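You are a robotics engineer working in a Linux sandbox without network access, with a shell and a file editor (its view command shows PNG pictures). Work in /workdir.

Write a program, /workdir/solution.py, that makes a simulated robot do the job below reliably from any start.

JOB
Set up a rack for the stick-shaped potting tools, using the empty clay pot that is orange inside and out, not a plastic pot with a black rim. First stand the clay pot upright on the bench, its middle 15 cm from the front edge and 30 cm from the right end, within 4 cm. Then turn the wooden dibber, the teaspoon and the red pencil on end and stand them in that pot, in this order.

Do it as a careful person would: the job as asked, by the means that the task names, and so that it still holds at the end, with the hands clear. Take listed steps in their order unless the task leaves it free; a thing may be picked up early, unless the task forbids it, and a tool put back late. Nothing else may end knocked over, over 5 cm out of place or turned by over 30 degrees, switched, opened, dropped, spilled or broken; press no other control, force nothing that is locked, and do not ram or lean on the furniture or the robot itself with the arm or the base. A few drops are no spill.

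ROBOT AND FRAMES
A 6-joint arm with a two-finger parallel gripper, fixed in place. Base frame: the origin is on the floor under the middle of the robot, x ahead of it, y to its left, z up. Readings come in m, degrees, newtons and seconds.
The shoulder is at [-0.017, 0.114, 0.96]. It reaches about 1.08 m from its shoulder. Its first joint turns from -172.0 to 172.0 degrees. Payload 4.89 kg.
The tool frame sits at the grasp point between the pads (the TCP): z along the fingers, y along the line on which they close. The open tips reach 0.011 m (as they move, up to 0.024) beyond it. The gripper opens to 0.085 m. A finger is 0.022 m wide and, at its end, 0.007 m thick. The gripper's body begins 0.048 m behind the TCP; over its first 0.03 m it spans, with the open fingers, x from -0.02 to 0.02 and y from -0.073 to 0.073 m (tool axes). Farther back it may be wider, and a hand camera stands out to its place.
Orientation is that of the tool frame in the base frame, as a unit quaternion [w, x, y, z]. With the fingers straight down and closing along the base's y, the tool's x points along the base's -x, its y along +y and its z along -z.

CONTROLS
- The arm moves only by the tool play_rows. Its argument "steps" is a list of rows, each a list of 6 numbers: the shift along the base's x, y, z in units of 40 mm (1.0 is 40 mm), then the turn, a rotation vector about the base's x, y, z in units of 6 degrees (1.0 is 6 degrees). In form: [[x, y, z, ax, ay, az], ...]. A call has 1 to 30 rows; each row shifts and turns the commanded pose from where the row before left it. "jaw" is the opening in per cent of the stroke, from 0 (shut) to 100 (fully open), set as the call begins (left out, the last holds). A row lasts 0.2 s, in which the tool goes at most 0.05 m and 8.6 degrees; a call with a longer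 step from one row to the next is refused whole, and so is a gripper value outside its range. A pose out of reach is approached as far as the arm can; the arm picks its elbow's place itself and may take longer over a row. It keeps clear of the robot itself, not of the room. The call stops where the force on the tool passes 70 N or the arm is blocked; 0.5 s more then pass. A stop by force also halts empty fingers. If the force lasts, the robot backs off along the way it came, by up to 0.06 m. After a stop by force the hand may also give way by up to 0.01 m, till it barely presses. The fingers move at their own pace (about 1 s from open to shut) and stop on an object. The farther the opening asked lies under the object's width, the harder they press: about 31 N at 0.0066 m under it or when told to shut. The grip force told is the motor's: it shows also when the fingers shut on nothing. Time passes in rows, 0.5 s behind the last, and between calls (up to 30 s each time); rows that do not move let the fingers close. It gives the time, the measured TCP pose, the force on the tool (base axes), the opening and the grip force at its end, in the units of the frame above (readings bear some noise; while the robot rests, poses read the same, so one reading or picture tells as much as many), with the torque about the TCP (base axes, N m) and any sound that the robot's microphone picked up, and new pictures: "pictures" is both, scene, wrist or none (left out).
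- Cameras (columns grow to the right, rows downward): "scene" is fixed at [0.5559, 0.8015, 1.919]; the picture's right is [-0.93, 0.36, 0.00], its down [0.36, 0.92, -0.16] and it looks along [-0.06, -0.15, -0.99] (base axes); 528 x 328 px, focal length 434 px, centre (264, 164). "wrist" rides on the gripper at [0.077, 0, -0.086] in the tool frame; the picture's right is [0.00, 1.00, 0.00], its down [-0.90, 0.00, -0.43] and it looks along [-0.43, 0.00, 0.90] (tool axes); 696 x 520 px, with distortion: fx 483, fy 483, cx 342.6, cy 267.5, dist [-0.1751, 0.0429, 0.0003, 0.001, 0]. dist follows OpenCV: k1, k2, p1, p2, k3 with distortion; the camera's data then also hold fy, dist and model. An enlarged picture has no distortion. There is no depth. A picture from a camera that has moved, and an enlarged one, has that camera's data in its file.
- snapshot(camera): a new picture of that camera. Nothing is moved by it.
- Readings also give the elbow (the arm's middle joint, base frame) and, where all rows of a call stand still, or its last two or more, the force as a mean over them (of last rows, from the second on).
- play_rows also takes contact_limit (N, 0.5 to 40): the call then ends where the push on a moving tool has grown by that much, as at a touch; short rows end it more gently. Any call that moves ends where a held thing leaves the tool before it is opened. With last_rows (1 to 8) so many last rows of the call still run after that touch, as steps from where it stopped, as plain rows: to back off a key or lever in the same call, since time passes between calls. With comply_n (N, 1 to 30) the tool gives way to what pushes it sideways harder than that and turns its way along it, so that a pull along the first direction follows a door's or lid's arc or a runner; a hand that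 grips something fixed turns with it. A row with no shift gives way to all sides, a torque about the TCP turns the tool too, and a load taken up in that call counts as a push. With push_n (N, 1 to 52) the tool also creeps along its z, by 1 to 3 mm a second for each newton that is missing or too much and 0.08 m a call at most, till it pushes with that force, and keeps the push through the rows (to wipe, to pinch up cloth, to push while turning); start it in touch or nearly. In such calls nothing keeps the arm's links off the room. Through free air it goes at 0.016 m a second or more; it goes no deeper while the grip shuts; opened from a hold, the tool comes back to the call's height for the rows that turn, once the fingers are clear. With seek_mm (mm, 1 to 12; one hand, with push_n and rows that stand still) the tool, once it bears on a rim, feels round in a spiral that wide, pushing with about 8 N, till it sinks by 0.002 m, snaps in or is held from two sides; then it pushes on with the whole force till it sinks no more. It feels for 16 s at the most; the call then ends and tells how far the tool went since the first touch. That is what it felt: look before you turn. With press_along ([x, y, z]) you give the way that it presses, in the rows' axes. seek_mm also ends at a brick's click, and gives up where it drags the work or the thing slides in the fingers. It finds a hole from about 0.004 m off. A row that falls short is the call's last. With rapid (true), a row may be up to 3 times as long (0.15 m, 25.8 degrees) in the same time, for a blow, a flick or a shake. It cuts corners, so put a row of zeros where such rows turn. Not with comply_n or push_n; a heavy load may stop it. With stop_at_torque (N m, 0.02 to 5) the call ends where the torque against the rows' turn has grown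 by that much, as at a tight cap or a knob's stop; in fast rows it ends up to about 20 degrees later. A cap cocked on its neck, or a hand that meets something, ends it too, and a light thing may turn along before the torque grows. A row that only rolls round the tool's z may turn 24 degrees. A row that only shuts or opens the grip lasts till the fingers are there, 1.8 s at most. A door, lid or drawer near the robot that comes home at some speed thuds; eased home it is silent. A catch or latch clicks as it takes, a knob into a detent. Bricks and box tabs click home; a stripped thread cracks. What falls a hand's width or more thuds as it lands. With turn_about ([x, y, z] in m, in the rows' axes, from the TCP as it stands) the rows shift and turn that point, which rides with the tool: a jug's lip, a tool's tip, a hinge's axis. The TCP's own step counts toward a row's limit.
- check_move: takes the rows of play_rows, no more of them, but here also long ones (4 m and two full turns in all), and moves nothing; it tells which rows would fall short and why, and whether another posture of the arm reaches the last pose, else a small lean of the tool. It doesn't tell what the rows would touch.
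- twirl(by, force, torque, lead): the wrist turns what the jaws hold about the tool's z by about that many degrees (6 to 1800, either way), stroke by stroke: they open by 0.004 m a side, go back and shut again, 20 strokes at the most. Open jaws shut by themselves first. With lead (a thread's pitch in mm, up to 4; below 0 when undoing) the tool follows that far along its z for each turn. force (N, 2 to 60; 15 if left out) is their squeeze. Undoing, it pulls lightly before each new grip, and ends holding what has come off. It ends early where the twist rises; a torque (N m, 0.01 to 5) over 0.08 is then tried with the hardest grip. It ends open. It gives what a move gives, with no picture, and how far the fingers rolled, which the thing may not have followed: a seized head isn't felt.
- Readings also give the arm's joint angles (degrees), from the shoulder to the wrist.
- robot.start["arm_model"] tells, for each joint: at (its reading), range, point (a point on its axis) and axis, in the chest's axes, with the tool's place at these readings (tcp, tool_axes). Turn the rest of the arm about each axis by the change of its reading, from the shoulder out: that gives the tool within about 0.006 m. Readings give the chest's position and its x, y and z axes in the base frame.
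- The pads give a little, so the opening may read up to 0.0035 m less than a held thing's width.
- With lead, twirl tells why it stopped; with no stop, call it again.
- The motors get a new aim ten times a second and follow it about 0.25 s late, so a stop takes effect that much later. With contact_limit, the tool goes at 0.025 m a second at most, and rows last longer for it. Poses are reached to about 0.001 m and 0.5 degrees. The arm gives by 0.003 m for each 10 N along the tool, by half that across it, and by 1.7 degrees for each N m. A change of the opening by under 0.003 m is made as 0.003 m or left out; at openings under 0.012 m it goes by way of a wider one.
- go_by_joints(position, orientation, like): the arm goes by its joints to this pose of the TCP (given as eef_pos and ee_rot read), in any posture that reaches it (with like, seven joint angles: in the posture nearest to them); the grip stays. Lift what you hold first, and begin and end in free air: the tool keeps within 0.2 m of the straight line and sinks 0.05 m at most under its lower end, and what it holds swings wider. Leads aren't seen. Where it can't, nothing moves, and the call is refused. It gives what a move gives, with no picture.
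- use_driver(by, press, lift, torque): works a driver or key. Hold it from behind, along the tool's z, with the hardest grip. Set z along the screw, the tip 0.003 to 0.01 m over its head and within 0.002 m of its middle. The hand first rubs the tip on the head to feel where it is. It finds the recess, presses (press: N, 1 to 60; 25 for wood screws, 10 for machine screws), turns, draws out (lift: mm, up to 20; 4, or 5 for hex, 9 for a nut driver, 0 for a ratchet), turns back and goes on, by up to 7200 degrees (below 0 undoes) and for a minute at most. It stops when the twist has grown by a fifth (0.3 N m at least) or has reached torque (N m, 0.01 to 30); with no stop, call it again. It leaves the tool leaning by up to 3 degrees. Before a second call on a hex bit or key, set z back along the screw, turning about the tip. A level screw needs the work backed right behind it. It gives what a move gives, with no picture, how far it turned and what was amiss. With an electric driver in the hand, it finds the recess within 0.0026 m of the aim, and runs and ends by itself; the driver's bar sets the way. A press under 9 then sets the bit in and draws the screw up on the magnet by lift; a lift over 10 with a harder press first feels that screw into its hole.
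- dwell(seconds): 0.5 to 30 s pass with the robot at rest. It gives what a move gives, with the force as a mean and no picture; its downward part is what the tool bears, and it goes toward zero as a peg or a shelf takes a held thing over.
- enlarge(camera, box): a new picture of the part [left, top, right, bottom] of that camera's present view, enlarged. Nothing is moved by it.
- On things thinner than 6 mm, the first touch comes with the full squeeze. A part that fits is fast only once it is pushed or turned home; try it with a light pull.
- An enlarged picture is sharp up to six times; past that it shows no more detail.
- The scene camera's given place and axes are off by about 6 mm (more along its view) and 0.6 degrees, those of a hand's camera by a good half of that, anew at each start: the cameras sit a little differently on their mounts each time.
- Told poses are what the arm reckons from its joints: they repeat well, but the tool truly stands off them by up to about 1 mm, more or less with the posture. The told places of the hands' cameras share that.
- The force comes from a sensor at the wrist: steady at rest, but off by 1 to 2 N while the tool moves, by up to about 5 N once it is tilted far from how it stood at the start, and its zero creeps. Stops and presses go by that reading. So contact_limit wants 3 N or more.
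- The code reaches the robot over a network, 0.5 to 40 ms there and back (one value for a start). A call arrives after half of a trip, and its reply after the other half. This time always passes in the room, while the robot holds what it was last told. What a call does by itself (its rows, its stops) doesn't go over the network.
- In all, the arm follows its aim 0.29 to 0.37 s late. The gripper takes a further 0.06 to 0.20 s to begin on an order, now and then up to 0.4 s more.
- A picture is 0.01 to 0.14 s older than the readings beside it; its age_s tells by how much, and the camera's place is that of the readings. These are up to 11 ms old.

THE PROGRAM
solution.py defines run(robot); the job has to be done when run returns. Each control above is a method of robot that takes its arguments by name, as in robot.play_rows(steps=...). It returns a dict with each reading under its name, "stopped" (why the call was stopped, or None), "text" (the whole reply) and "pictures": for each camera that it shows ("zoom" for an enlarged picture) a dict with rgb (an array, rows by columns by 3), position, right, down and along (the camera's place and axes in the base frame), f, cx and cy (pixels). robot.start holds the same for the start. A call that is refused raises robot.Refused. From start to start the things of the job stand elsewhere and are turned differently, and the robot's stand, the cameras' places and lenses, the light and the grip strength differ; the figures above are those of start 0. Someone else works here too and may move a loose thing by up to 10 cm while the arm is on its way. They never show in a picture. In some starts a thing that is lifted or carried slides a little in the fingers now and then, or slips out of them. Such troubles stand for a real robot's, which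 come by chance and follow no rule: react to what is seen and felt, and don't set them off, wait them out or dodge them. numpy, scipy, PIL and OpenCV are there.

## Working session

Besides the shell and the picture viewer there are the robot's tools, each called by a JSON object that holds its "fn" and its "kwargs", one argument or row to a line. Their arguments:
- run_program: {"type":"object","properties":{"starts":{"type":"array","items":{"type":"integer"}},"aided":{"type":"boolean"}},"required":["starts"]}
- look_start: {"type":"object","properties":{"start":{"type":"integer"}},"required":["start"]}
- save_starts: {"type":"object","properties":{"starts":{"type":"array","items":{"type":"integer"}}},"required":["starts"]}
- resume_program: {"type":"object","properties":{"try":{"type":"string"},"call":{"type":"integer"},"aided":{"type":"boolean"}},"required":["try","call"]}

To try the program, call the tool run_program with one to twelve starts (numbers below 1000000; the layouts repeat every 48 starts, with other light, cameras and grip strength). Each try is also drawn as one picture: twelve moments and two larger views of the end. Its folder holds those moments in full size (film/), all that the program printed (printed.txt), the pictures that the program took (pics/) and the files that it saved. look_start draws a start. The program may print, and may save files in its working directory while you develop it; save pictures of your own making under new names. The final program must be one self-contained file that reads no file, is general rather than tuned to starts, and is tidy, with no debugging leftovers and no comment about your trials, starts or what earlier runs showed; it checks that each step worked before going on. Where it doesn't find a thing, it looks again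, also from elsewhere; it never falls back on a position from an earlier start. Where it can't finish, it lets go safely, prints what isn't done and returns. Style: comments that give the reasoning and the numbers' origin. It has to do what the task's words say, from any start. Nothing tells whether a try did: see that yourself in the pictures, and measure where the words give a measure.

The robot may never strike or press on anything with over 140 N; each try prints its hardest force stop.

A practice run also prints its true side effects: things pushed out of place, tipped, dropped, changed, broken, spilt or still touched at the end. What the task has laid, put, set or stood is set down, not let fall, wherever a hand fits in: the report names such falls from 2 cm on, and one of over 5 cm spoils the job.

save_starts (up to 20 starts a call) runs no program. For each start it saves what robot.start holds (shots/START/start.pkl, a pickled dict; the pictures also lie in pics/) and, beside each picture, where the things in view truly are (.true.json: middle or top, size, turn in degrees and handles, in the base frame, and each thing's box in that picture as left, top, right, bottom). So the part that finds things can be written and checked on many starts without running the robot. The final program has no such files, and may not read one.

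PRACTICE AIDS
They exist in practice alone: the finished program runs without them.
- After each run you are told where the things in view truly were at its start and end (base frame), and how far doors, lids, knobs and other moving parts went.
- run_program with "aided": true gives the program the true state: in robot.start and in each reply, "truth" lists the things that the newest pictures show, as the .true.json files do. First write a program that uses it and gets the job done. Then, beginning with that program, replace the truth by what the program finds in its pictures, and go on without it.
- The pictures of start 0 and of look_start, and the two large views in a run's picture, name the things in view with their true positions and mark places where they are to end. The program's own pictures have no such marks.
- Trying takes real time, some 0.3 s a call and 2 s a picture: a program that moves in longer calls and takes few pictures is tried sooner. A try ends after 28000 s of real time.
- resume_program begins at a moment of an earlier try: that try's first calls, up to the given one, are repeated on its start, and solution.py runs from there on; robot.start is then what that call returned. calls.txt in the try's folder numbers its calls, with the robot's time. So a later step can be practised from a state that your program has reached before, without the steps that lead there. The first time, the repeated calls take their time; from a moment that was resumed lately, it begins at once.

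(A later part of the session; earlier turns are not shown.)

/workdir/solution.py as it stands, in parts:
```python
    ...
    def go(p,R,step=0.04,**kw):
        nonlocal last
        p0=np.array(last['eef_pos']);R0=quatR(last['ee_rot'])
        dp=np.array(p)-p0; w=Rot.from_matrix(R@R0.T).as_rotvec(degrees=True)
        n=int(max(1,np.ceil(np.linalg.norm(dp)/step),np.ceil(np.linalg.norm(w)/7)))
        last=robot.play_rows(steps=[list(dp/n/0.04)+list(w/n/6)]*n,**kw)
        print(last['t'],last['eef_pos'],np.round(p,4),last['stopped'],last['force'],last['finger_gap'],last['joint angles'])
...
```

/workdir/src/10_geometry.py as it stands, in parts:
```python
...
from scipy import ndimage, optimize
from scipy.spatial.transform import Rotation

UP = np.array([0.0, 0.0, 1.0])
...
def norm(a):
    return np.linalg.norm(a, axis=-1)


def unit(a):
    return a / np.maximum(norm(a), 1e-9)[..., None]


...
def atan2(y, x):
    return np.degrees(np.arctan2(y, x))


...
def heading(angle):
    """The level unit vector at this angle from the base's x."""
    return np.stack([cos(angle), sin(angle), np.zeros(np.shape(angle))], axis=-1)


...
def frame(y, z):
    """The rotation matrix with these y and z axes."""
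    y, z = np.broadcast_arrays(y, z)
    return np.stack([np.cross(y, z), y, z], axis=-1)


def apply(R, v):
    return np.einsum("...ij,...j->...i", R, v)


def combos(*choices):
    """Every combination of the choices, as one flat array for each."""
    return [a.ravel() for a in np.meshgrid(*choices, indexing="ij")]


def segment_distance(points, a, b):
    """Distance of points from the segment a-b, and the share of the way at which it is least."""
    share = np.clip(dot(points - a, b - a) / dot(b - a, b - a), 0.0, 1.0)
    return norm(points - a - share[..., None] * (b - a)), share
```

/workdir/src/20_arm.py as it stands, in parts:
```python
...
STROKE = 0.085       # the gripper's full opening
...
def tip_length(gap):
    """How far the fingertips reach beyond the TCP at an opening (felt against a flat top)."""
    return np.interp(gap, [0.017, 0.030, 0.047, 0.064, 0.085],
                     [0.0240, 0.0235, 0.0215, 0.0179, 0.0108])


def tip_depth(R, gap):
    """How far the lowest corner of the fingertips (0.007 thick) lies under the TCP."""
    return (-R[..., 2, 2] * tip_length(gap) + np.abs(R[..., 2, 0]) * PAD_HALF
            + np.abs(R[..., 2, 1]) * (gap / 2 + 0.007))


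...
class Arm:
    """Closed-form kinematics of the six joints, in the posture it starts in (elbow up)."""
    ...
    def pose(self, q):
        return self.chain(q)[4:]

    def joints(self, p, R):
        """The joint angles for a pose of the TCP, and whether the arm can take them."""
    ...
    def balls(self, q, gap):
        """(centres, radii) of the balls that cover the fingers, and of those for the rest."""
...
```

View /workdir/tmp/a.png

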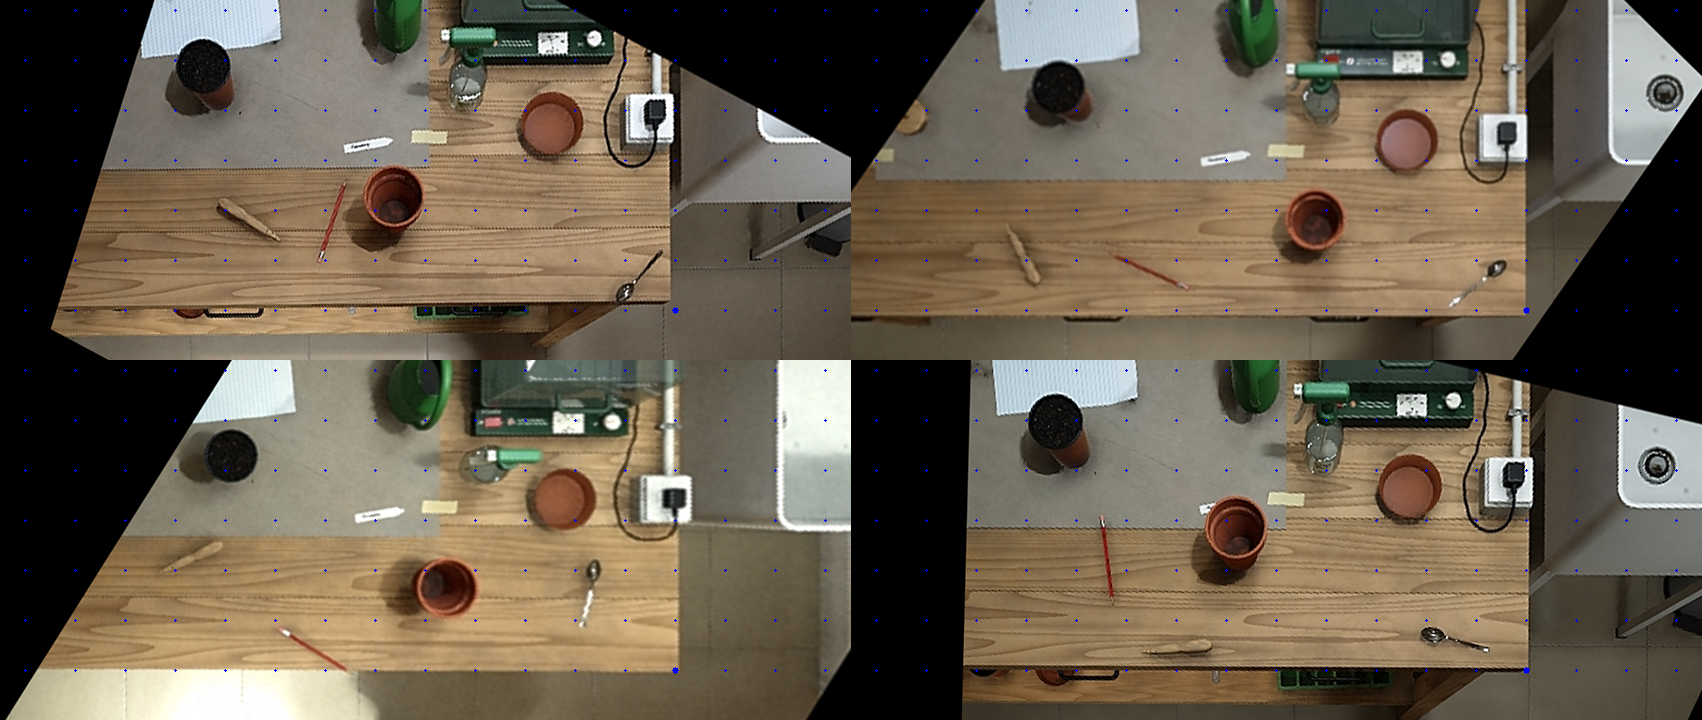

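```bash
cd /workdir; cat > src/30_things.py <<'E'
# ---------------------------------------------------------------------------------------------
# The bench and the things on it. Sizes are read from enlarged pictures of them.
# ---------------------------------------------------------------------------------------------

BENCH_HEIGHT = 0.80                    # a work bench's height; it is felt before anything is moved
GOAL_LEFT, GOAL_BACK = 0.30, 0.15      # the pot's place, from the right end and the front edge

POT_HEIGHT, POT_FLOOR = 0.100, 0.006
POT_OUTER, POT_INNER = 0.055, 0.0505   # radii of the rim
# The middle of the pot's 0.005 m wall as (radius, height): the taper, the ledge, the collar.
POT_WALL = np.array([[0.0325, 0.004], [0.0455, 0.073], [0.0515, 0.076], [0.0528, 0.0975]])


class Bench:
    """The bench top, by its front right corner and the way from the front edge to the back."""

    def __init__(self, corner, back):
        self.corner = np.array(corner, float)
        self.axes = np.array([np.cross(UP, back), back, UP])
        self.left, self.back, self.top = self.axes[0], self.axes[1], self.corner[2]

    def point(self, left, back, up=0.0):
        return self.corner + np.stack(np.broadcast_arrays(left, back, up), axis=-1) @ self.axes

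    def local(self, points):
        """(left of the right end, back from the front edge, above the top) of the points."""
        return np.moveaxis((points - self.corner) @ self.axes.T, -1, 0)

    def distance(self, points):
        """From the bench, taken to run on to the right and to carry handles 0.04 m in front."""
        _, back, up = self.local(points)
        return block_distance(-0.04 - back, up)

    def clutter_distance(self, points):
        """From the crowded back of the bench: tall things (a mister, plant pots) stand from
        0.36 m back, low ones (a saucer, a socket) from 0.29 m back near the right end."""
        left, back, up = self.local(points)
        return np.minimum(block_distance(0.36 - back, up - 0.20),
                          block_distance(0.29 - back, up - 0.07, left - 0.33))


def block_distance(*beyond):
    """Signed distance from a block, given how far a point lies beyond each of its faces."""
    beyond = np.stack(beyond, axis=-1)
    return norm(np.maximum(beyond, 0)) + np.minimum(beyond.max(axis=-1), 0)


def pot_distance(points, pot):
    """From the wall of the pot whose foot's middle is at pot."""
    flat = np.stack([norm((points - pot)[..., :2]), (points - pot)[..., 2]], axis=-1)
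    return np.min([segment_distance(flat, a, b)[0] for a, b in zip(POT_WALL, POT_WALL[1:])],
                  axis=0) - 0.0025


class Kind:
    """A kind of stick. Places along it count from its butt toward its point (or bowl).

    shape: rows of (place, half width, height of its middle as it lies), in mm.
    holds: rows of (place in mm, cost) at which it may be held to stand it on its far end."""

    def __init__(self, name, shape, holds):
        self.name = name
        self.shape = np.array(shape, float).T / 1000
        self.holds = [(place / 1000, cost) for place, cost in holds]
        self.length = self.shape[0, -1]
        self.places = np.linspace(0, self.length, 21)
        self.radii = self.radius(self.places)

    def radius(self, place):
        return np.interp(place, self.shape[0], self.shape[1])

    def height(self, place):
        return np.interp(place, self.shape[0], self.shape[2])


DIBBER = Kind("wooden dibber",
              [(0, 6, 14), (3, 8.5, 14), (12, 11.3, 13), (30, 11.5, 12), (48, 11, 11),
               (56, 9, 10.5), (62, 8.3, 10), (70, 9.2, 10), (95, 8.5, 8.5), (111, 7.2, 7.2),
               (120, 6, 6.5), (130, 4, 6), (140, 2, 5)],
              holds=[(28, 0.0), (38, 0.3), (102, 2.0)])
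SPOON = Kind("teaspoon",
             [(0, 3, 2), (3, 4.7, 1.5), (20, 4.5, 1.5), (50, 3.2, 6), (80, 1.8, 12), (88, 2, 13),
              (92, 6, 11), (100, 12, 10), (113, 14.5, 10), (128, 11.5, 10), (137, 5, 11),
              (140, 1, 11)],
             holds=[(42, 0.0), (113, 2.0)])
PENCIL = Kind("red pencil", [(0, 3.7, 3.7), (158, 3.7, 3.7), (172, 0.8, 3.7)],
              holds=[(42, 0.2), (56, 0.3), (116, 0.2), (130, 0.0)])


class Stick:
    """A stick as a row of balls from its butt to its point."""

    def __init__(self, kind, line):
        self.kind, self.line = kind, line
        self.middle = line[len(line) // 2]
        self.yaw = atan2(*(line[-1] - line[0])[1::-1])

    @classmethod
    def lying(cls, kind, spot, yaw):
        """The stick whose middle lies over this spot of the bench top."""
        return cls(kind, lying_line(kind, spot, yaw))

    def distance(self, points):
        gap, share = segment_distance(points, self.line[0], self.line[-1])
        return gap - self.kind.radius(share * self.kind.length)


def lying_line(kind, spot, yaw):
    along = (kind.places - kind.length / 2)[:, None] * heading(yaw)[..., None, :]
    return spot[..., None, :] + along + kind.height(kind.places)[:, None] * UP


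class World:
    """What is known of the bench: where the pot stands and where each stick lies or stands."""

    def __init__(self, bench):
        self.bench = bench
        self.pot = None
        self.sticks = {}

    def distance(self, points, radii, skip=()):
        """The least room between balls and the things; skip holds kinds, "pot", "bench" or
        "clutter" to leave out."""
        gaps = [stick.distance(points) for kind, stick in self.sticks.items() if kind not in skip]
        if "bench" not in skip:
            gaps.append(self.bench.distance(points))
        if "clutter" not in skip:
            gaps.append(self.bench.clutter_distance(points))
        if self.pot is not None and "pot" not in skip:
            gaps.append(pot_distance(points, self.pot))
        return np.min(np.min(gaps + [np.ones(points.shape[:-1])], axis=0) - radii, axis=-1)


E
cat > src/50_plan.py <<'E'
# ---------------------------------------------------------------------------------------------
# Planning: every choice is a search over poses that the arm reaches with room to spare
# ---------------------------------------------------------------------------------------------

HOVER = 0.04        # the hand comes down on a thing, and leaves it, over this height
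ROOM = 0.007        # least room kept beside things: what the hand camera may be off by, and more


class Pose:
    """A planned pose of the TCP with its joint angles, its cost and what else belongs to it."""

    def __init__(self, p, R, q, cost, **more):
        self.p, self.R, self.q, self.cost = p, R, q, cost
        self.__dict__.update(more)


def cheapest(count, cost, **fields):
    """Poses from stacked fields, for the count lowest finite costs."""
    return [Pose(cost=cost[i], **{name: values[i] for name, values in fields.items()})
            for i in np.argsort(cost)[:count] if np.isfinite(cost[i])]


def shortfall(value, wanted):
    """0 where a value is all that is wanted, rising to 1 where it is nothing."""
    return np.clip(1 - value / wanted, 0, None)


def strain(q, start):
    """The cost of a posture: the joints' way there, and an elbow that is nearly straight."""
    return np.abs(q - start) @ [0.002, 0.002, 0.002, 0.004, 0.004, 0.003] + shortfall(q[..., 2], 25)


class Planner:
    def __init__(self, arm, world):
        self.arm, self.world = arm, world

    def room(self, q, gap, fingers_skip=(), skip=()):
        """The least room round the arm and hand; the fingers may be let near more things."""
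        fingers, body = self.arm.balls(q, gap)
        return np.minimum(self.world.distance(*fingers, skip=(*skip, *fingers_skip)),
                          self.world.distance(*body, skip=skip))

    def sweep(self, p, R, gap, shifts, fingers_skip=(), skip=()):
        """Joint angles at the poses, and the least room over these shifts of them (-1 where one
        is out of reach). Poses that have failed are not looked at again."""
        q, ok = self.arm.joints(p, R)
        room = np.where(ok, 1.0, -1.0)
        for shift in shifts:
            live = np.flatnonzero(room > 0)
            there, ok = self.arm.joints((p + shift)[live], R[live])
            ok &= np.abs(there - q[live])[:, 5] < 90
            room[live] = np.where(ok, np.minimum(room[live],
                                                 self.room(there, gap, fingers_skip, skip)), -1.0)
        return q, room

    def route(self, start, goal, gap, load=None, skip=()):
        """Joint angles to pass from start to goal, or None. Raising the shoulder lifts the hand
        nearly straight up, so it is raised as far as it takes to pass over everything.
        load is (centres in the tool frame, radii) of what the hand holds."""
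        def room(q):
            least = self.room(q, gap, skip=skip)
            if load is None:
                return least
            p, R = self.arm.pose(q)
            held = p[..., None, :] + apply(R[..., None, :, :], load[0])
            return np.minimum(least, self.world.distance(held, load[1], skip=skip))

        ends = room(np.array([start, goal]))
        best, best_lack = None, -0.012
        for up, down in sorted(itertools.product((0, 4, 8, 13, 19, 26), repeat=2), key=sum):
            corners = np.array([start, start, goal, goal], float)
            corners[1:3, 1] -= (up, down)
            path = np.concatenate([np.linspace(a, b, 2 + int(np.abs(b - a).max() / 1.5))
                                   for a, b in zip(corners, corners[1:])])
            # 0.025 m of room on the way; near the ends, which may be tight, it has to grow.
            tcp = self.arm.pose(path)[0]
            wanted = np.minimum(0.025, np.minimum(ends[0] + 0.2 * norm(tcp - tcp[0]),
                                                  ends[1] + 0.2 * norm(tcp - tcp[-1])))
            lack = np.min(room(path) - wanted)
            if lack > -0.002:
                return path
            if lack > best_lack:
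                best, best_lack = path, lack
        return best

    def view(self, point, start, gap, camera, distance=0.30, side=None):
        """A pose from which the hand camera looks as steeply as it can down on the point, with
        the point above the fingers in the picture. side asks for a look from that heading."""
        slant, bearing, spin = combos(np.arange(0.0, 46, 7.5), np.arange(0.0, 360, 30),
                                      np.arange(0.0, 360, 15))
        sight = -mix(UP, heading(bearing), slant)
        across = unit(np.cross(sight, heading(spin)))
        # The fingers hide the picture's lower third, so aim 7 degrees above its middle.
        aim = mix(camera.along, -camera.down, np.float64(7))
        R = frame(across, sight) @ frame(camera.right, aim).T
        p = point - distance * sight - apply(R, camera.position)
        q, room = self.sweep(p, R, gap, [0 * UP])
        cost = strain(q, start) + (slant / 25) ** 2
        if side is not None:
            cost += 8 * norm(sight + mix(UP, heading(side), np.float64(25)))
        return next(iter(cheapest(1, np.where(room > 0.03, cost, np.inf), p=p, R=R, q=q)), None)

    def rim_grasps(self, goal, start):
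        """Ways to pinch the pot's collar (the pot is wider than the hand opens), each with the
        pose that sets the pot down at the goal."""
        bearing, tilt, side, turn = combos(np.arange(0.0, 360, 15), np.arange(-40.0, 41, 10),
                                           [1, -1], [0.0, -25, 25])
        out = heading(bearing)
        wall = mix(UP, out, np.float64(POT_LEAN))
        R = frame(side[:, None] * mix(out, -UP, np.float64(POT_LEAN)),
                  mix(-wall, np.cross(UP, out), tilt))
        # The lowest corner of the pads goes 0.021 m down the collar, which is 0.026 m high.
        corner = cos(tilt) * tip_length(0.0) + np.abs(sin(tilt)) * PAD_HALF
        hold = ((POT_OUTER + POT_INNER) / 2 * out + POT_HEIGHT * UP + (corner - 0.021)[:, None] * wall
                - (0.014 * sin(tilt))[:, None] * np.cross(UP, out))
        spin = Rotation.from_rotvec(turn[:, None] * UP, degrees=True).as_matrix()
        p, p_down, R_down = self.world.pot + hold, goal + apply(spin, hold), spin @ R
        q, room = self.sweep(p, R, RIM_GAP, [0 * UP, (HOVER + 0.02) * UP], skip=["pot"])
        q_down, room_down = self.sweep(p_down, R_down, RIM_GAP, [0 * UP, (HOVER + 0.02) * UP],
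                                       skip=["pot"])
        room = np.minimum(room, room_down)
        cost = (strain(q, start) + 2 * strain(q_down, q) + (tilt / 20) ** 2 + np.abs(turn) / 50
                + 2 * shortfall(room, 0.03))
        ok = (room > ROOM) & (np.abs(q - q_down)[:, 5] < 90)
        return cheapest(5, np.where(ok, cost, np.inf), p=p, R=R, q=q, p_down=p_down, R_down=R_down,
                        q_down=q_down)

    def stick_grasps(self, stick, place, tilts, skews, start, count):
        """Ways to pinch a lying stick at a place along it, with the fingertips on the bench.

        tilt leans the fingers along the stick, toward its point. skew sets the pads askew to it:
        it swings into line as they shut, which brings a far stick lying crosswise in reach."""
        kind, top = stick.kind, self.world.bench.top
        tilt, skew, side = combos(np.array(tilts, float), np.array(skews, float), [1, -1])
        width, height = 2 * kind.radius(place), kind.height(place)
        gap = min(STROKE, (width + 0.022 * sin(np.abs(skew).max())) / cos(np.abs(skew).max())
                  + 0.024)
        ahead = heading(stick.yaw + skew)
        R = frame(side[:, None] * np.cross(UP, ahead), mix(-UP, ahead, tilt))
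        # The stick crosses the pads' lowest corner: put the middle of that chord on the place.
        depth = tip_depth(R, width)
        inward = PAD_HALF - np.minimum(height / np.maximum(np.abs(sin(tilt)), 1e-3), 2 * PAD_HALF) / 2
        lead = (depth - height) * sin(tilt) / cos(tilt) - np.sign(tilt) * inward / cos(tilt)
        spot = stick.middle + (place - kind.length / 2) * heading(stick.yaw)
        spot[2] = top
        p = spot - lead[:, None] * ahead + depth[:, None] * UP
        q, room = self.sweep(p, R, gap, [0 * UP, HOVER * UP], ["bench", "clutter", kind])
        line = lying_line(kind, spot - (place - kind.length / 2) * ahead, stick.yaw + skew)
        room = np.minimum(room, 0.01 + self.world.distance(line, kind.radii, ["bench", kind]))
        cost = (strain(q, start) + 2 * shortfall(room, 0.02) + (tilt / 35) ** 2
                + np.abs(skew) / 10)
        return cheapest(count, np.where(room > ROOM, cost, np.inf), p=p, R=R, q=q, skew=skew,
                        held=np.einsum("nji,nkj->nki", R, line - p[:, None]), tilt=tilt,
                        gap=np.full(len(p), gap), place=np.full(len(p), place))

    def stances(self, kind, point_down):
        """Ways for a stick to stand in the pot, clear of those in it: (foot, way up, cost).

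        It stands with its foot near the middle of the floor, where it leans least without
        sliding, and its shaft just short of the rim, so that it hardly tips when let go."""
        pot, order = self.world.pot, slice(None, None, -1 if point_down else 1)
        bearing, toward, aside, short = combos(np.arange(0.0, 360, 15), [-0.008, 0, 0.008, 0.014],
                                               [-0.012, 0, 0.012], [0.004, 0.011, 0.019])
        out = heading(bearing)
        foot = pot + toward[:, None] * out + aside[:, None] * np.cross(UP, out) + POT_FLOOR * UP
        radii = kind.radii[order]
        at_rim = np.interp(POT_HEIGHT, kind.places, radii)
        up = unit(pot + (POT_INNER - at_rim - short)[:, None] * out + POT_HEIGHT * UP - foot)
        line = foot[:, None] + kind.places[:, None] * up[:, None]
        wall = np.min(pot_distance(line[:, :12], pot) - radii[:12], axis=-1)
        others = np.min([self.world.distance(line + lift * UP, radii, ["bench", "pot", kind])
                         for lift in np.arange(0, 0.13, 0.015)], axis=0)
        cost = (60 * short + 40 * np.abs(aside) + 40 * np.abs(toward - 0.004)
                + 2 * shortfall(wall, 0.008) + 1.5 * shortfall(others, 0.008))
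        keep = np.argsort(cost)[:200]
        return foot[keep], up[keep], cost[keep]

    def stand(self, kind, held, place, start):
        """The best pose that stands a stick in the pot, held at a place as the line held (tool
        frame), or None. The hand comes straight down and leaves backward along its fingers."""
        point_down = place < kind.length / 2
        line = held[::-1] if point_down else held
        axis = unit(line[-1] - line[0])
        foot, up, cost = self.stances(kind, point_down)
        which, spin = combos(np.arange(len(foot)), np.arange(0.0, 360, 15))
        foot, up, cost = foot[which], up[which], cost[which]
        R = (frame(unit(np.cross(up, heading(spin))), up)
             @ frame(unit(np.cross(axis, np.cross([0, 1, 0], axis))), axis).T)
        p = foot - apply(R, line[0])
        rise = max([POT_HEIGHT] + [stick.line[:, 2].max() - self.world.bench.top
                                   for other, stick in self.world.sticks.items()
                                   if other is not kind]) + 0.015
        gap = 2 * kind.radius(place) + RELEASE
        shifts = [-0.004 * UP, 0.015 * UP, -0.02 * R[..., 2], 0.035 * UP,
                  -0.04 * R[..., 2] + 0.01 * UP, 0.06 * UP, rise * UP]
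        q, room = self.sweep(p, R, gap, shifts, skip=[kind])
        cost = (cost + strain(q, start) + 4 * shortfall(room, 0.016)
                + 2 * shortfall(-R[:, 2, 2], 0.6))
        best = cheapest(1, np.where(room > 0.003, cost, np.inf), p=p, R=R, q=q, room=room,
                        rise=np.full(len(p), rise), gap=np.full(len(p), gap))
        return next(iter(best), None)

    def direct_grasp(self, stick, start):
        """The best grasp from which the stick can be stood in the pot at once, or None."""
        kind, grasps = stick.kind, []
        for place, cost in kind.holds:
            # Fingers that lean toward the future foot need not come down level at the pot.
            toward = 1 if place < kind.length / 2 else -1
            for grasp in self.stick_grasps(stick, place, toward * np.arange(-10, 41, 10),
                                           [-10, 0, 10], start, 6):
                grasp.cost += cost - toward * grasp.tilt / 40
                grasps.append(grasp)
        best = None
        for grasp in sorted(grasps, key=lambda g: g.cost)[:10]:
            if best is not None and grasp.cost + 1.0 > best.cost:
                break
            stand = self.stand(kind, grasp.held, grasp.place, grasp.q)
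            if stand is not None:
                grasp.cost += stand.cost
                if best is None or grasp.cost < best.cost:
                    best = grasp
        return best

    def fetch_grasp(self, stick, start):
        """The best grasp of any sort, to move a stick that lies badly, or None."""
        kind, grasps = stick.kind, []
        for place, skew in itertools.product(kind.grips, (0, 15, 25, 35, 45, 55)):
            grasps += self.stick_grasps(stick, place, np.arange(-55, 56, 5), [-skew, skew], start, 1)
        return min(grasps, key=lambda g: g.cost, default=None)

    def lay_down(self, kind, grasp, keep_free):
        """Where to lay a fetched stick: on the open bench well in reach, clear of the spot
        keep_free, with its point (or bowl) away from the robot."""
        bench = self.world.bench
        left, back, turn = combos(np.arange(0.10, 1.0, 0.04), [0.10, 0.13, 0.16],
                                  np.arange(-180.0, 180, 15))
        R = Rotation.from_rotvec(turn[:, None] * UP, degrees=True).as_matrix() @ grasp.R
        line = apply(R[:, None], grasp.held)
        p = bench.point(left, back) - line[:, len(grasp.held) // 2]
        p[:, 2] = grasp.p[2]
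        line = line + p[:, None]
        q, room = self.sweep(p, R, grasp.gap, [0 * UP, HOVER * UP], ["bench"], [kind])
        free = np.minimum(self.world.distance(line, kind.radii, ["bench", kind]),
                          norm((line - keep_free)[..., :2]).min(axis=-1) - POT_OUTER)
        outward = unit((p - self.arm.base) * [1, 1, 0])
        cost = (strain(q, grasp.q) + 2 * shortfall(room, 0.02) + 4 * shortfall(free, 0.09)
                + 1.5 * (1 - dot(unit(line[:, -1] - line[:, 0]), outward)) + 3 * norm(p - grasp.p)
                + 20 * np.maximum(norm((p - self.arm.base)[:, :2]) - 0.87, 0))
        inside = np.min(bench.local(line)[:2], axis=(0, 2)) > 0.025
        ok = (room > ROOM) & (free > 0.02) & inside & (np.abs(q - grasp.q)[:, 5] < 200)
        return next(iter(cheapest(1, np.where(ok, cost, np.inf), p=p, R=R, q=q, line=line)), None)


E
python3 - <<'E'
import re
s=open('/workdir/src/30_things.py').read()
s=s.replace('''    holds: rows of (place in mm, cost) at which it may be held to stand it on its far end."""

    def __init__(self, name, shape, holds):''','''    holds: rows of (place in mm, cost) at which it may be held to stand it on its far end.
    grips: places in mm at which it may be held just to move it on the bench."""

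    def __init__(self, name, shape, holds, grips):''')
s=s.replace('''        self.length = self.shape[0, -1]
''','''        self.grips = np.array(grips) / 1000
        self.length = self.shape[0, -1]
''')
s=s.replace("(102, 2.0)])","(102, 2.0)], grips=[28, 42, 80, 100])").replace("(113, 2.0)])","(113, 2.0)], grips=[42, 60, 113])").replace("(130, 0.0)])","(130, 0.0)],\n              grips=[20, 50, 86, 120, 145])")
s=s.replace("# The middle of the pot's 0.005","POT_LEAN = 4.0                         # of the collar, outward\n# The middle of the pot's 0.005")
open('/workdir/src/30_things.py','w').write(s)
s=open('/workdir/src/50_plan.py').read()
s=s.replace('''

class Pose:''','''RIM_GAP = 0.032     # the opening with which the fingers pass either side of the pot's wall
RELEASE = 0.012     # how much wider than a stick the fingers open in the pot


class Pose:''',1)
open('/workdir/src/50_plan.py','w').write(s)
E
cat > tmp/t2.py <<'E'
import pickle,json,time,glob
exec(''.join(open(f'src/{n}.py').read() for n in ['10_geometry','20_arm','30_things','50_plan']))
NAMES={'wooden dibber':DIBBER,'teaspoon':SPOON,'pencil':PENCIL}
for s in range(32):
    st=pickle.load(open(f'shots/{s}/start.pkl','rb')); arm=Arm(st)
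    T={x['name']:x for x in json.load(open(f'shots/{s}/pics/000_scene.true.json'))['things']}
    back=heading(45.); b=np.array(T['potting bench']['top'])+0.9*heading(-45.)-0.13*back
    w=World(Bench(b,back)); w.pot=np.array(T['clay pot']['centre'])-0.05*UP
    for n,k in NAMES.items(): w.sticks[k]=Stick.lying(k,np.array(T[n]['centre'][:2]+[0.8]),T[n]['yaw'])
    P=Planner(arm,w); q0=np.delete(st['joint angles'],2); goal=w.bench.point(.3,.15)
    t=time.time(); g=P.rim_grasps(goal,q0); out=f'{s:2d} pot {g[0].cost:.1f} ' if g else f'{s:2d} pot NONE '
    w.pot=goal
    for k in (DIBBER,SPOON,PENCIL):
        g=P.direct_grasp(w.sticks[k],q0)
        if g is None or g.cost>7:
            out+=f'| ({g.cost:.1f})' if g else '| (-)'
            f=P.fetch_grasp(w.sticks[k],q0)
            if f is None: out+=' NOFETCH'; continue
            l=P.lay_down(k,f,goal); out+=f' F at{f.place*1000:.0f} t{f.tilt:.0f} sk{f.skew:.0f}'
            if l is None: out+=' NOLAY'; continue
            w.sticks[k]=Stick(k,l.line); g=P.direct_grasp(w.sticks[k],l.q)
            if g is None: out+=' NODIRECT'; continue
        sd=P.stand(k,g.held,g.place,g.q)
        out+=f'| {g.cost:.1f} at{g.place*1000:.0f} t{g.tilt:.0f} sk{g.skew:.0f} q6 {g.q[5]:.0f}>{sd.q[5]:.0f} rm{sd.room*1000:.0f} T{np.degrees(np.arccos(-sd.R[2,2])):.0f} '
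        w.sticks[k]=Stick(k,sd.p+apply(sd.R,g.held)); q0=sd.q
    print(out,f'{time.time()-t:.0f}s',flush=True)
E
python3 tmp/t2.py
```

```text
 0 pot 0.4 | 4.9 at102 t-30 sk0 q6 47>94 rm14 T50 | (9.7) F at60 t0 sk0| 9.5 at42 t20 sk0 q6 165>-1 rm3 T60 | (-) F at145 t-40 sk-15| 3.0 at130 t-30 sk0 q6 -100>-98 rm14 T46  5s
 1 pot 0.4 | 5.2 at102 t-30 sk0 q6 124>104 rm14 T54 | (7.6) F at113 t5 sk0 NODIRECT| 3.4 at42 t20 sk0 q6 106>53 rm15 T58  5s
 2 pot 0.5 | 3.9 at28 t30 sk0 q6 -0>-115 rm12 T48 | (7.2) F at60 t5 sk0| 7.0 at42 t20 sk0 q6 -169>3 rm3 T60 | 3.5 at42 t20 sk0 q6 -54>-85 rm14 T65  6s
 3 pot 0.8 | 4.4 at28 t10 sk0 q6 -85>-91 rm6 T60 | (8.9) F at113 t-5 sk0| 7.1 at113 t-20 sk0 q6 -22>-126 rm4 T50 | 3.9 at130 t-30 sk0 q6 -165>46 rm13 T46  6s
 4 pot 0.5 | 3.6 at28 t20 sk0 q6 -44>-103 rm9 T54 | (8.0) F at113 t-5 sk0 NODIRECT| 2.7 at42 t20 sk0 q6 -89>1 rm16 T62  6s
 5 pot 0.5 | 5.9 at102 t-20 sk0 q6 -22>-118 rm12 T60 | (8.5) F at113 t0 sk0| 9.2 at113 t-10 sk0 q6 -162>-162 rm3 T68 | 5.6 at42 t30 sk-10 q6 -100>-69 rm12 T48  7s
 6 pot 0.5 | 5.0 at102 t-30 sk0 q6 115>60 rm14 T50 | (7.5) F at113 t0 sk0| 9.6 at42 t20 sk0 q6 -158>-10 rm3 T60 | 4.0 at130 t-30 sk0 q6 55>71 rm14 T46  7s
 7 pot 0.6 | 4.8 at102 t-30 sk0 q6 110>103 rm14 T54 | (7.8) F at113 t-5 sk0| 8.2 at42 t30 sk0 q6 4>-160 rm4 T50 | 3.6 at42 t30 sk0 q6 -167>-34 rm15 T51  6s
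 8 pot 0.4 | 3.3 at28 t30 sk0 q6 57>55 rm12 T48 | (8.3) F at113 t-5 sk0 NODIRECT| 3.5 at130 t-10 sk0 q6 132>157 rm15 T71  6s
 9 pot 0.5 | 5.7 at102 t-20 sk0 q6 90>56 rm12 T60 | (8.9) F at113 t0 sk0| 9.3 at113 t-10 sk0 q6 163>170 rm4 T68 | 4.5 at42 t10 sk0 q6 101>52 rm14 T70  6s
10 pot 0.5 | 6.4 at102 t-40 sk-10 q6 116>66 rm15 T44 | (8.8) F at42 t0 sk0| 8.5 at42 t20 sk0 q6 164>-8 rm3 T60 | 3.7 at42 t20 sk0 q6 13>-86 rm15 T61  5s
11 pot 0.7 | 4.5 at28 t10 sk0 q6 135>63 rm6 T60 | (8.9) F at113 t0 sk0| 8.3 at42 t20 sk0 q6 18>168 rm3 T60 | 3.3 at130 t-40 sk0 q6 93>99 rm15 T36  7s
12 pot 0.8 | 5.1 at102 t-30 sk0 q6 36>70 rm14 T50 | (9.2) F at113 t0 sk0| 9.6 at42 t20 sk0 q6 153>-12 rm3 T60 | 4.3 at42 t20 sk0 q6 23>56 rm15 T61  5s
13 pot 0.6 | (-) F at100 t-45 sk-15| 3.4 at28 t20 sk0 q6 83>92 rm9 T54 | (-) F at42 t-25 sk15| 9.3 at113 t-10 sk0 q6 -61>-3 rm4 T84 | 4.2 at130 t-20 sk0 q6 28>86 rm13 T61  4s
14 pot 0.6 | 5.0 at102 t-30 sk0 q6 -41>-120 rm14 T50 | (8.4) F at60 t-5 sk0| 9.7 at42 t20 sk0 q6 -19>170 rm3 T60 | 4.4 at42 t20 sk0 q6 31>-93 rm15 T61  5s
15 pot 0.3 | 4.5 at28 t10 sk0 q6 100>82 rm6 T60 | (7.6) F at60 t5 sk0| 8.4 at113 t-10 sk0 q6 -8>3 rm6 T80 | 4.2 at42 t20 sk0 q6 -20>-93 rm13 T61  5s
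16 pot 1.9 | 5.1 at102 t-30 sk0 q6 40>94 rm14 T50 | (9.0) F at42 t10 sk0| 8.9 at42 t30 sk0 q6 156>13 rm4 T50 | 3.6 at42 t30 sk0 q6 2>92 rm16 T51  5s
17 pot 0.7 | 3.3 at28 t30 sk0 q6 106>87 rm12 T48 | (-) F at113 t0 sk0 NODIRECT| 2.8 at130 t-20 sk0 q6 106>6 rm16 T62  6s
18 pot 0.4 | 3.6 at28 t20 sk0 q6 141>77 rm9 T54 | (8.0) F at113 t0 sk0 NODIRECT| 2.7 at130 t-20 sk0 q6 115>171 rm16 T62  6s
19 pot 0.6 | 5.0 at102 t-30 sk0 q6 69>76 rm14 T50 | (-) F at113 t-5 sk0| 9.7 at42 t20 sk0 q6 11>171 rm3 T60 | 3.9 at42 t40 sk0 q6 31>-95 rm15 T36  6s
20 pot 1.9 | 4.8 at102 t-30 sk0 q6 54>94 rm14 T50 | (7.7) F at113 t-5 sk0| 9.7 at42 t20 sk0 q6 133>-1 rm3 T60 | 3.4 at130 t-30 sk0 q6 -6>-137 rm16 T51  5s
21 pot 0.5 | (-) F at28 t45 sk-55| 2.8 at28 t30 sk0 q6 146>45 rm12 T48 | (7.1) F at113 t-5 sk0| 7.3 at42 t20 sk0 q6 -19>171 rm3 T60 | 2.7 at130 t-30 sk0 q6 135>92 rm16 T56  8s
22 pot 0.5 | 5.1 at102 t-30 sk0 q6 20>-120 rm14 T50 | (9.7) F at42 t5 sk0| 9.5 at42 t20 sk0 q6 -168>-10 rm3 T60 | 3.8 at130 t-20 sk0 q6 -83>-93 rm15 T61  5s
23 pot 1.8 | (-) F at28 t45 sk55| 2.8 at28 t30 sk0 q6 -169>-39 rm12 T48 | (7.2) F at113 t-20 sk0| 7.9 at113 t-20 sk0 q6 -108>-152 rm4 T75 | 2.9 at130 t-40 sk0 q6 -64>-96 rm15 T37  7s
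24 pot 0.6 | 5.0 at102 t-30 sk0 q6 19>117 rm14 T50 | (-) F at113 t10 sk0| 9.0 at42 t30 sk0 q6 -5>-154 rm4 T50 | 4.6 at42 t20 sk0 q6 -61>-88 rm12 T58  4s
25 pot 0.7 | 4.9 at28 t30 sk10 q6 67>72 rm12 T48 | (7.2) F at113 t0 sk0| 7.2 at42 t20 sk0 q6 162>-24 rm3 T60 | 3.7 at130 t-20 sk0 q6 9>45 rm15 T68  6s
26 pot 0.6 | 4.5 at28 t10 sk0 q6 23>117 rm6 T60 | (-) F at60 t-5 sk0| 8.4 at42 t20 sk0 q6 157>12 rm3 T60 | 4.1 at42 t40 sk10 q6 66>42 rm17 T39  7s
27 pot 0.5 | 5.0 at102 t-30 sk0 q6 19>-120 rm14 T50 | (9.7) F at42 t5 sk0| 9.5 at42 t20 sk0 q6 -165>-11 rm3 T60 | 4.6 at130 t-10 sk0 q6 59>52 rm14 T70  5s
28 pot 0.9 | 5.8 at102 t-30 sk0 q6 102>65 rm14 T54 | (-) F at60 t-25 sk35| 8.7 at42 t20 sk0 q6 118>-8 rm3 T60 | 4.6 at130 t-10 sk0 q6 -98>-56 rm13 T63  4s
29 pot 0.6 | 3.6 at28 t20 sk0 q6 19>95 rm9 T54 | (7.9) F at42 t0 sk0| 6.7 at42 t30 sk0 q6 -4>168 rm4 T46 | 4.4 at130 t-20 sk0 q6 84>-150 rm16 T66  6s
30 pot 0.5 | 4.3 at28 t10 sk0 q6 33>111 rm6 T60 | (-) F at60 t-5 sk0| 8.4 at42 t20 sk0 q6 162>10 rm3 T60 | 3.9 at130 t-20 sk0 q6 55>-62 rm15 T61  5s
31 pot 0.5 | 3.7 at28 t20 sk0 q6 -26>-122 rm9 T54 | (8.0) F at113 t0 sk0 NODIRECT| 2.8 at130 t-20 sk0 q6 -78>-16 rm16 T62  6s
```

```bash
cd /workdir; cat > src/60_move.py <<'E'
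# ---------------------------------------------------------------------------------------------
# Moving
# ---------------------------------------------------------------------------------------------

class Trouble(Exception):
    """A step did not work; the message says what was seen or felt."""


class Driver:
    """Turns poses and joint paths into rows, and keeps the newest readings."""

    def __init__(self, robot, arm):
        self.robot, self.arm = robot, arm
        self.read(robot.start)

    def read(self, reply):
        self.reply = reply
        self.p = np.array(reply["eef_pos"], float)
        self.R = Rotation.from_quat(np.roll(reply["ee_rot"], -1)).as_matrix()
        self.q = self.arm.joints(self.p, self.R)[0]
        self.gap = reply["finger_gap"]

    def play(self, places, turns, **options):
        """One row to each pose. Gives why the robot stopped short, or None."""
        for first in range(0, len(places), 30):
            p = np.concatenate([[self.p], places[first:first + 30]])
            R = np.concatenate([[self.R], turns[first:first + 30]])
            turn = Rotation.from_matrix(R[1:] @ np.swapaxes(R[:-1], 1, 2)).as_rotvec(degrees=True)
            rows = np.hstack([np.diff(p, axis=0) / 0.04, turn / 6.0])
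            self.read(self.robot.play_rows(steps=rows.tolist(), **options))
            if self.reply["stopped"]:
                return self.reply["stopped"]
        return None

    def run(self, p, R, pace):
        """Go through closely spaced poses, easing in and out. At pace 1 a row is 0.04 m or 7
        degrees, safely under the 0.05 m and 8.6 degrees allowed."""
        turns = Rotation.from_matrix(R)
        turned = np.degrees((turns[1:] * turns[:-1].inv()).magnitude())
        effort = np.maximum(norm(np.diff(p, axis=0)) / 0.04, turned / 7.0) / pace + 1e-6
        done = np.concatenate([[0.0], np.cumsum(effort)])
        count = int(done[-1]) + 3
        speed = np.minimum(1.0, np.minimum(np.arange(1, count + 1), np.arange(count, 0, -1)) / 3)
        marks = np.minimum(np.cumsum(speed) / speed.sum(), 1.0) * done[-1]
        stopped = self.play(np.stack([np.interp(marks, done, axis) for axis in p.T], axis=-1),
                            Slerp(done, turns)(marks).as_matrix())
        if stopped:
            raise Trouble(stopped)

    def follow(self, path, pace=1.0):
        self.run(*self.arm.pose(path), pace)

    def line(self, p, R=None, pace=0.4):
        self.run(np.array([self.p, p]), np.array([self.R, self.R if R is None else R]), pace)

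    def feel(self, p, R, force=4.0):
        """Go straight toward a pose till something is touched; gives whether it was. 4 N is well
        over the 1 to 2 N by which the sensor strays on the move."""
        share = np.linspace(0, 1, 2 + int(norm(p - self.p) / 0.004))[1:]
        stopped = self.play(self.p + share[:, None] * (p - self.p), np.array([R] * len(share)),
                            contact_limit=force)
        if stopped and "changed by as much" not in stopped:
            raise Trouble(stopped)
        return bool(stopped)

    def grip(self, gap):
        """Set the opening (0 shuts on whatever is there), and wait for the fingers."""
        self.read(self.robot.play_rows(steps=[[0.0] * 6], jaw=min(100.0, 100 * gap / STROKE)))

    def picture(self, camera, box=None):
        if box is None:
            return self.robot.snapshot(camera=camera)["pictures"][camera]
        return self.robot.enlarge(camera=camera, box=box)["pictures"]["zoom"]


E
sed -i 's/^from scipy.spatial.transform import Rotation$/from scipy.spatial.transform import Rotation, Slerp/' src/10_geometry.py
sed -i 's/\[-0.012, 0, 0.012\], \[0.004, 0.011, 0.019\])/[-0.012, 0, 0.012], [0.004, 0.011, 0.019, 0.026])/; s/keep = np.argsort(cost)\[:200\]/keep = np.argsort(cost - 60 * short)[:320]/' src/50_plan.py
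cat > tmp/aided.py <<'E'
import pickle, types
NAMES={DIBBER:'wooden dibber',SPOON:'teaspoon',PENCIL:'pencil'}
class Job:
    def __init__(s,robot):
        s.robot=robot; s.arm=Arm(robot.start); s.d=Driver(robot,s.arm); s.log=[]
        s.T={t['name']:t for t in robot.start['truth']}
        back=heading(45.); b=np.array(s.T['potting bench']['top'])+0.9*heading(-45.)-0.13*back
        s.w=World(Bench(b,back)); s.P=Planner(s.arm,s.w); s.update()
        c=robot.start['pictures']['wrist']; R=s.d.R
        s.cam=types.SimpleNamespace(position=R.T@(c['position']-s.d.p),right=R.T@c['right'],down=R.T@c['down'],along=R.T@c['along'])
    def update(s):
        s.w.pot=np.array(s.T['clay pot']['centre'][:2]+[0.8])
        for k,n in NAMES.items():
            t=s.T[n]; c=np.array(t['centre'])
            if c[2]<0.83: s.w.sticks[k]=Stick.lying(k,np.array([c[0],c[1],0.8]),t['yaw'])
    def look(s,tag,cam='wrist',box=None):
        r=s.robot.snapshot(camera=cam) if box is None else s.robot.enlarge(camera=cam,box=box)
        s.T.update({t['name']:t for t in r['truth']}); s.update()
        s.log.append(dict(tag=tag,pic=list(r['pictures'].values())[0],truth=dict(s.T),p=s.d.p,R=s.d.R,gap=s.d.gap))
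    def zoom(s,tag,c,half=0.24):
        cam=s.robot.start['pictures']['scene']; d=c-cam['position']; z=d@cam['along']
        u=cam['cx']+cam['f']*d@cam['right']/z; v=cam['cy']+cam['f']*d@cam['down']/z; w=half*cam['f']/z
        s.look(tag,'scene',[int(max(0,u-w)),int(max(0,v-w*.62)),int(min(528,u+w)),int(min(328,v+w*.62))])
    def show(s,tag,n):
        t=s.T[n]; print(f"{s.d.reply['t']:.0f}s",tag,n,t['centre'],'yaw',t['yaw'],'tilt',t['tilt'],t['foot_top_z'],'gap',s.d.gap,'F',s.d.reply['force'])
    def go(s,q,load=None,skip=(),pace=1.0):
        path=s.P.route(s.d.q,q,s.d.gap,load,skip)
        if path is None: raise Trouble('no route')
        s.d.follow(path,pace)
        e=norm(s.d.p-s.arm.pose(q)[0])
        if e>0.003 or np.abs(s.d.q-q).max()>4: print('   route err',e,s.d.q.round(),q.round())
    def above(s,p,R,h): return s.arm.joints(p+h*UP,R)[0]
    def view(s,tag,pt,**kw):
        v=s.P.view(pt,s.d.q,s.d.gap,s.cam,**kw); s.go(v.q); s.look(tag)
    def pot(s):
        d=s.d; goal=s.w.bench.point(.3,.15)
        s.view('pot',s.w.pot+0.08*UP)
        for i in range(3):
            g=s.P.rim_grasps(goal,d.q)[0]; was=s.w.pot
            d.grip(RIM_GAP); s.go(s.above(g.p,g.R,0.06)); s.look('pot_hover')
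            if norm(s.w.pot-was)<0.005: break
            print('pot moved',s.w.pot-was)
        print('touch',d.feel(g.p,g.R)); d.grip(0); s.look('pot_grip'); s.show('gripped','clay pot')
        d.line(g.p+0.015*UP,g.R,0.2); s.look('pot_lift'); s.show('lifted','clay pot')
        d.line(g.p_down+0.015*UP,g.R_down,0.3); s.look('pot_over'); s.show('over','clay pot')
        print('touch',d.feel(g.p_down-0.01*UP,g.R_down),d.p-g.p_down); d.grip(RIM_GAP)
        d.line(g.p_down+0.06*UP); s.look('pot_done'); s.show('down','clay pot'); print('   goal',goal)
    def pick(s,k,g):
        d=s.d; was=s.w.sticks[k]
        d.grip(g.gap); s.go(s.above(g.p,g.R,HOVER)); s.look('hover '+k.name)
        if norm(s.w.sticks[k].line-was.line).max()>0.006: print('MOVED',s.w.sticks[k].middle-was.middle); return False
        print(f'grasp {k.name} at {g.place} tilt {g.tilt} skew {g.skew} cost {g.cost:.1f} q',g.q.round())
        t=d.feel(g.p-0.008*UP,g.R); print('   touch',t,(d.p-g.p).round(4))
        d.line(d.p+(tip_depth(g.R,2*k.radius(g.place))-tip_depth(g.R,g.gap)+0.0003)*UP,g.R)
        d.grip(0); s.look('grip '+k.name); s.show('gripped',NAMES[k])
        d.line(g.p+HOVER*UP,g.R,0.3); s.look('lift '+k.name); s.show('lifted',NAMES[k]); print('   expect',(d.p+d.R@g.held[10]).round(3))
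        del_=s.w.sticks.pop(k,None)
        return d.gap>0.001
    def stick(s,k):
        d=s.d
        for i in range(4):
            s.view('view '+k.name,s.w.sticks[k].middle)
            d.line(d.p-0.05*s.w.bench.back); s.look('view2 '+k.name)
            g=s.P.direct_grasp(s.w.sticks[k],d.q)
            if g is None or g.cost>8:
                f=s.P.fetch_grasp(s.w.sticks[k],d.q); l=s.P.lay_down(k,f,s.w.pot)
                if not s.pick(k,f): continue
                s.go(s.above(l.p,l.R,HOVER),(f.held,k.radii),[k],0.6)
                print('   lay touch',d.feel(l.p-0.008*UP,l.R),d.p-l.p); d.grip(f.gap); d.line(l.p+HOVER*UP); s.look('laid'); s.show('laid',NAMES[k])
                continue
            if not s.pick(k,g): continue
            st=s.P.stand(k,g.held,g.place,d.q)
            s.go(s.above(st.p,st.R,st.rise),(g.held,k.radii),[k],0.7); s.look('over '+k.name); s.zoom('zover',s.w.pot+0.15*UP,0.15); s.show('over',NAMES[k]); print('   expect',(d.p+d.R@g.held[10]).round(3))
            t=d.feel(st.p-0.012*UP,st.R,3.0); print('   floor touch',t,(d.p-st.p).round(4),'room',st.room, 'q',st.q.round())
            s.look('in '+k.name); s.show('in',NAMES[k])
            d.grip(st.gap); s.look('open'); s.show('open',NAMES[k])
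            p=d.p; d.line(p-0.04*d.R[:,2]+0.01*UP,pace=0.2); d.line(d.p+0.05*UP)
            s.w.sticks[k]=Stick(k,st.p+apply(st.R,g.held))
            s.view('inpot '+k.name,s.w.pot+0.08*UP); s.show('stood',NAMES[k]); s.show('','clay pot')
            print('   planned',s.w.sticks[k].middle.round(3),'lean',np.degrees(np.arccos(abs(unit(s.w.sticks[k].line[-1]-s.w.sticks[k].line[0])[2]))).round())
            return
def run(robot):
    j=Job(robot)
    try:
        for left in (0.12,0.4,0.68,0.96): j.zoom('strip',j.w.bench.point(left,0.15),0.3)
        j.view('corner',j.w.bench.point(0.13,0.10),distance=0.38)
        j.pot()
        for k in (DIBBER,SPOON,PENCIL): j.stick(k)
    except Trouble as e: print('TROUBLE',e)
    finally: pickle.dump(j.log,open('log.pkl','wb'))
E
cat src/10_geometry.py src/20_arm.py src/30_things.py src/50_plan.py src/60_move.py tmp/aided.py > solution.py
```

```text
(no output)
```

{"fn": "run_program", "kwargs": {
  "starts": [4],
  "aided": true
}}

```text
start 4: the program ran to its end; ended at 168 s after 104 calls; force stops 0; side effects: none; picture: runs/006_start4/film.png
truly, at the start (base frame, m): clay pot middle [0.653, 0.586, 0.85], turned -77.0 degrees; potting bench top [0.325, 0.891, 0.8], turned -45.0 degrees; wooden dibber middle [0.421, 0.844, 0.81], turned 98.0 degrees; teaspoon middle [0.897, 0.342, 0.807], turned -133.0 degrees; pencil middle [0.401, 0.681, 0.804], turned -28.0 degrees
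truly, at the end (base frame, m): clay pot middle [0.762, 0.481, 0.85], turned -75.0 degrees; potting bench top [0.325, 0.891, 0.8], turned -45.0 degrees; wooden dibber middle [0.782, 0.459, 0.874], turned 125.0 degrees; teaspoon middle [0.748, 0.49, 0.865], turned 109.0 degrees; pencil middle [0.732, 0.467, 0.88], turned 174.0 degrees; spray head middle [0.864, 0.745, 0.896], turned -45.0 degrees; mister nozzle middle [0.832, 0.778, 0.974], turned to 90.0 degrees (shut 0.0, open 90.0); pot saucer middle [0.944, 0.576, 0.812], turned -45.0 degrees; mister trigger middle [0.837, 0.772, 0.933], turned to -0.0 degrees (shut 0.0, open 20.0); plant mister middle [0.868, 0.741, 0.868], turned -45.0 degrees; heated propagator plug middle [1.075, 0.445, 0.848], turned -45.0 degrees; cloth drawer middle [0.743, 0.559, 0.689], slid to 0.0 (shut 0.0, open 0.3); heated propagator cord middle [1.082, 0.51, 0.812]
truly, parts that move: mister nozzle turns from 0 (shut) to 90 (open) degrees: 90 at the start, 90 to 90 on the way, 90 at the end; mister trigger turns from 0 (shut) to 20 (open) degrees: -0 at the start, -0 to -0 on the way, -0 at the end; cloth drawer slides from 0 (shut) to 300 (open) mm: 0 at the start, 0 to 0 on the way, 0 at the end; propagator switch turns from -12 (shut) to 12 (open) degrees: -12 at the start, -12 to -12 on the way, -12 at the end; thermostat dial turns from -90 (shut) to 90 (open) degrees: -90 at the start, -90 to -90 on the way, -90 at the end; label drawer slides from 0 (shut) to 300 (open) mm: 0 at the start, 0 to 0 on the way, 0 at the end
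 [5.7, -2.8, 2.2]
60s open wooden dibber [0.781, 0.458, 0.874] yaw 128.0 tilt 72 [0.804, 0.945] gap 0.0347 F [5.5, -2.6, 1.1]
68s stood wooden dibber [0.781, 0.458, 0.874] yaw 128.0 tilt 72 [0.804, 0.945] gap 0.0347 F [-1.7, 1.2, -0.7]
68s  clay pot [0.762, 0.481, 0.85] yaw -75.0 tilt 0 [0.8, 0.9] gap 0.0347 F [-1.7, 1.2, -0.7]
   planned [0.774 0.469 0.876] lean 7.0
MOVED [-0.07   0.066  0.   ]
grasp teaspoon at 0.113 tilt -30.0 skew 0.0 cost 5.5 q [ 12.  47.  83. 154.  71. 144.]
   touch True [ 0.001   0.0001 -0.0036]
92s gripped teaspoon [0.828, 0.408, 0.807] yaw -127.0 tilt 19 [0.795, 0.819] gap 0.0279 F [-0.9, 1.0, -0.4]
94s lifted teaspoon [0.827, 0.408, 0.847] yaw -127.0 tilt 19 [0.835, 0.86] gap 0.0279 F [-1.4, 0.9, -0.7]
   expect [0.828 0.408 0.85 ]
103s over teaspoon [0.74, 0.487, 1.032] yaw 88.0 tilt 84 [0.961, 1.102] gap 0.0099 F [4.6, -2.3, 0.7]
   expect [0.747 0.49  1.036]
   floor touch True [ 0.0002 -0.0003  0.0047] room 0.014078717142000693 q [ 40.  53.  67. 147. 141.  57.]
112s in teaspoon [0.74, 0.486, 0.877] yaw 90.0 tilt 84 [0.806, 0.948] gap 0.0099 F [5.0, -1.9, 1.5]
114s open teaspoon [0.734, 0.5, 0.874] yaw 104.0 tilt 78 [0.803, 0.945] gap 0.0415 F [4.7, -1.7, 0.6]
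123s stood teaspoon [0.749, 0.49, 0.865] yaw 110.0 tilt 54 [0.803, 0.927] gap 0.0415 F [-0.8, 0.9, -0.6]
123s  clay pot [0.762, 0.481, 0.85] yaw -75.0 tilt 0 [0.8, 0.9] gap 0.0415 F [-0.8, 0.9, -0.6]
   planned [0.747 0.489 0.876] lean 0.0
grasp red pencil at 0.13 tilt -10.0 skew 0.0 cost 5.4 q [ 47.  46.  72. 115.  80.  74.]
   touch True [ 0.0005 -0.0001 -0.001 ]
140s gripped pencil [0.401, 0.681, 0.804] yaw -28.0 tilt 21 [0.799, 0.809] gap 0.0065 F [-0.9, 0.3, 0.9]
142s lifted pencil [0.401, 0.681, 0.842] yaw -28.0 tilt 21 [0.834, 0.849] gap 0.0065 F [-0.1, 0.8, -0.6]
   expect [0.401 0.681 0.843]
148s over pencil [0.755, 0.442, 1.05] yaw -117.0 tilt 95 [0.966, 1.134] gap 0.0065 F [5.6, -3.1, 0.4]
   expect [0.752 0.443 1.051]
   floor touch True [-0.0002 -0.0012  0.0021] room 0.013242371083556664 q [ 39.  59.  75. 194. 152.  44.]
158s in pencil [0.755, 0.441, 0.89] yaw -116.0 tilt 95 [0.806, 0.974] gap 0.0065 F [5.8, -3.1, 0.6]
159s open pencil [0.753, 0.438, 0.889] yaw -116.0 tilt 96 [0.806, 0.972] gap 0.0189 F [6.0, -3.0, -0.1]
168s stood pencil [0.732, 0.467, 0.88] yaw 174.0 tilt 122 [0.806, 0.953] gap 0.0189 F [-1.0, 0.3, -0.8]
168s  clay pot [0.762, 0.481, 0.85] yaw -75.0 tilt 0 [0.8, 0.9] gap 0.0189 F [-1.0, 0.3, -0.8]
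   planned [0.752 0.443 0.888] lean 17.0
```

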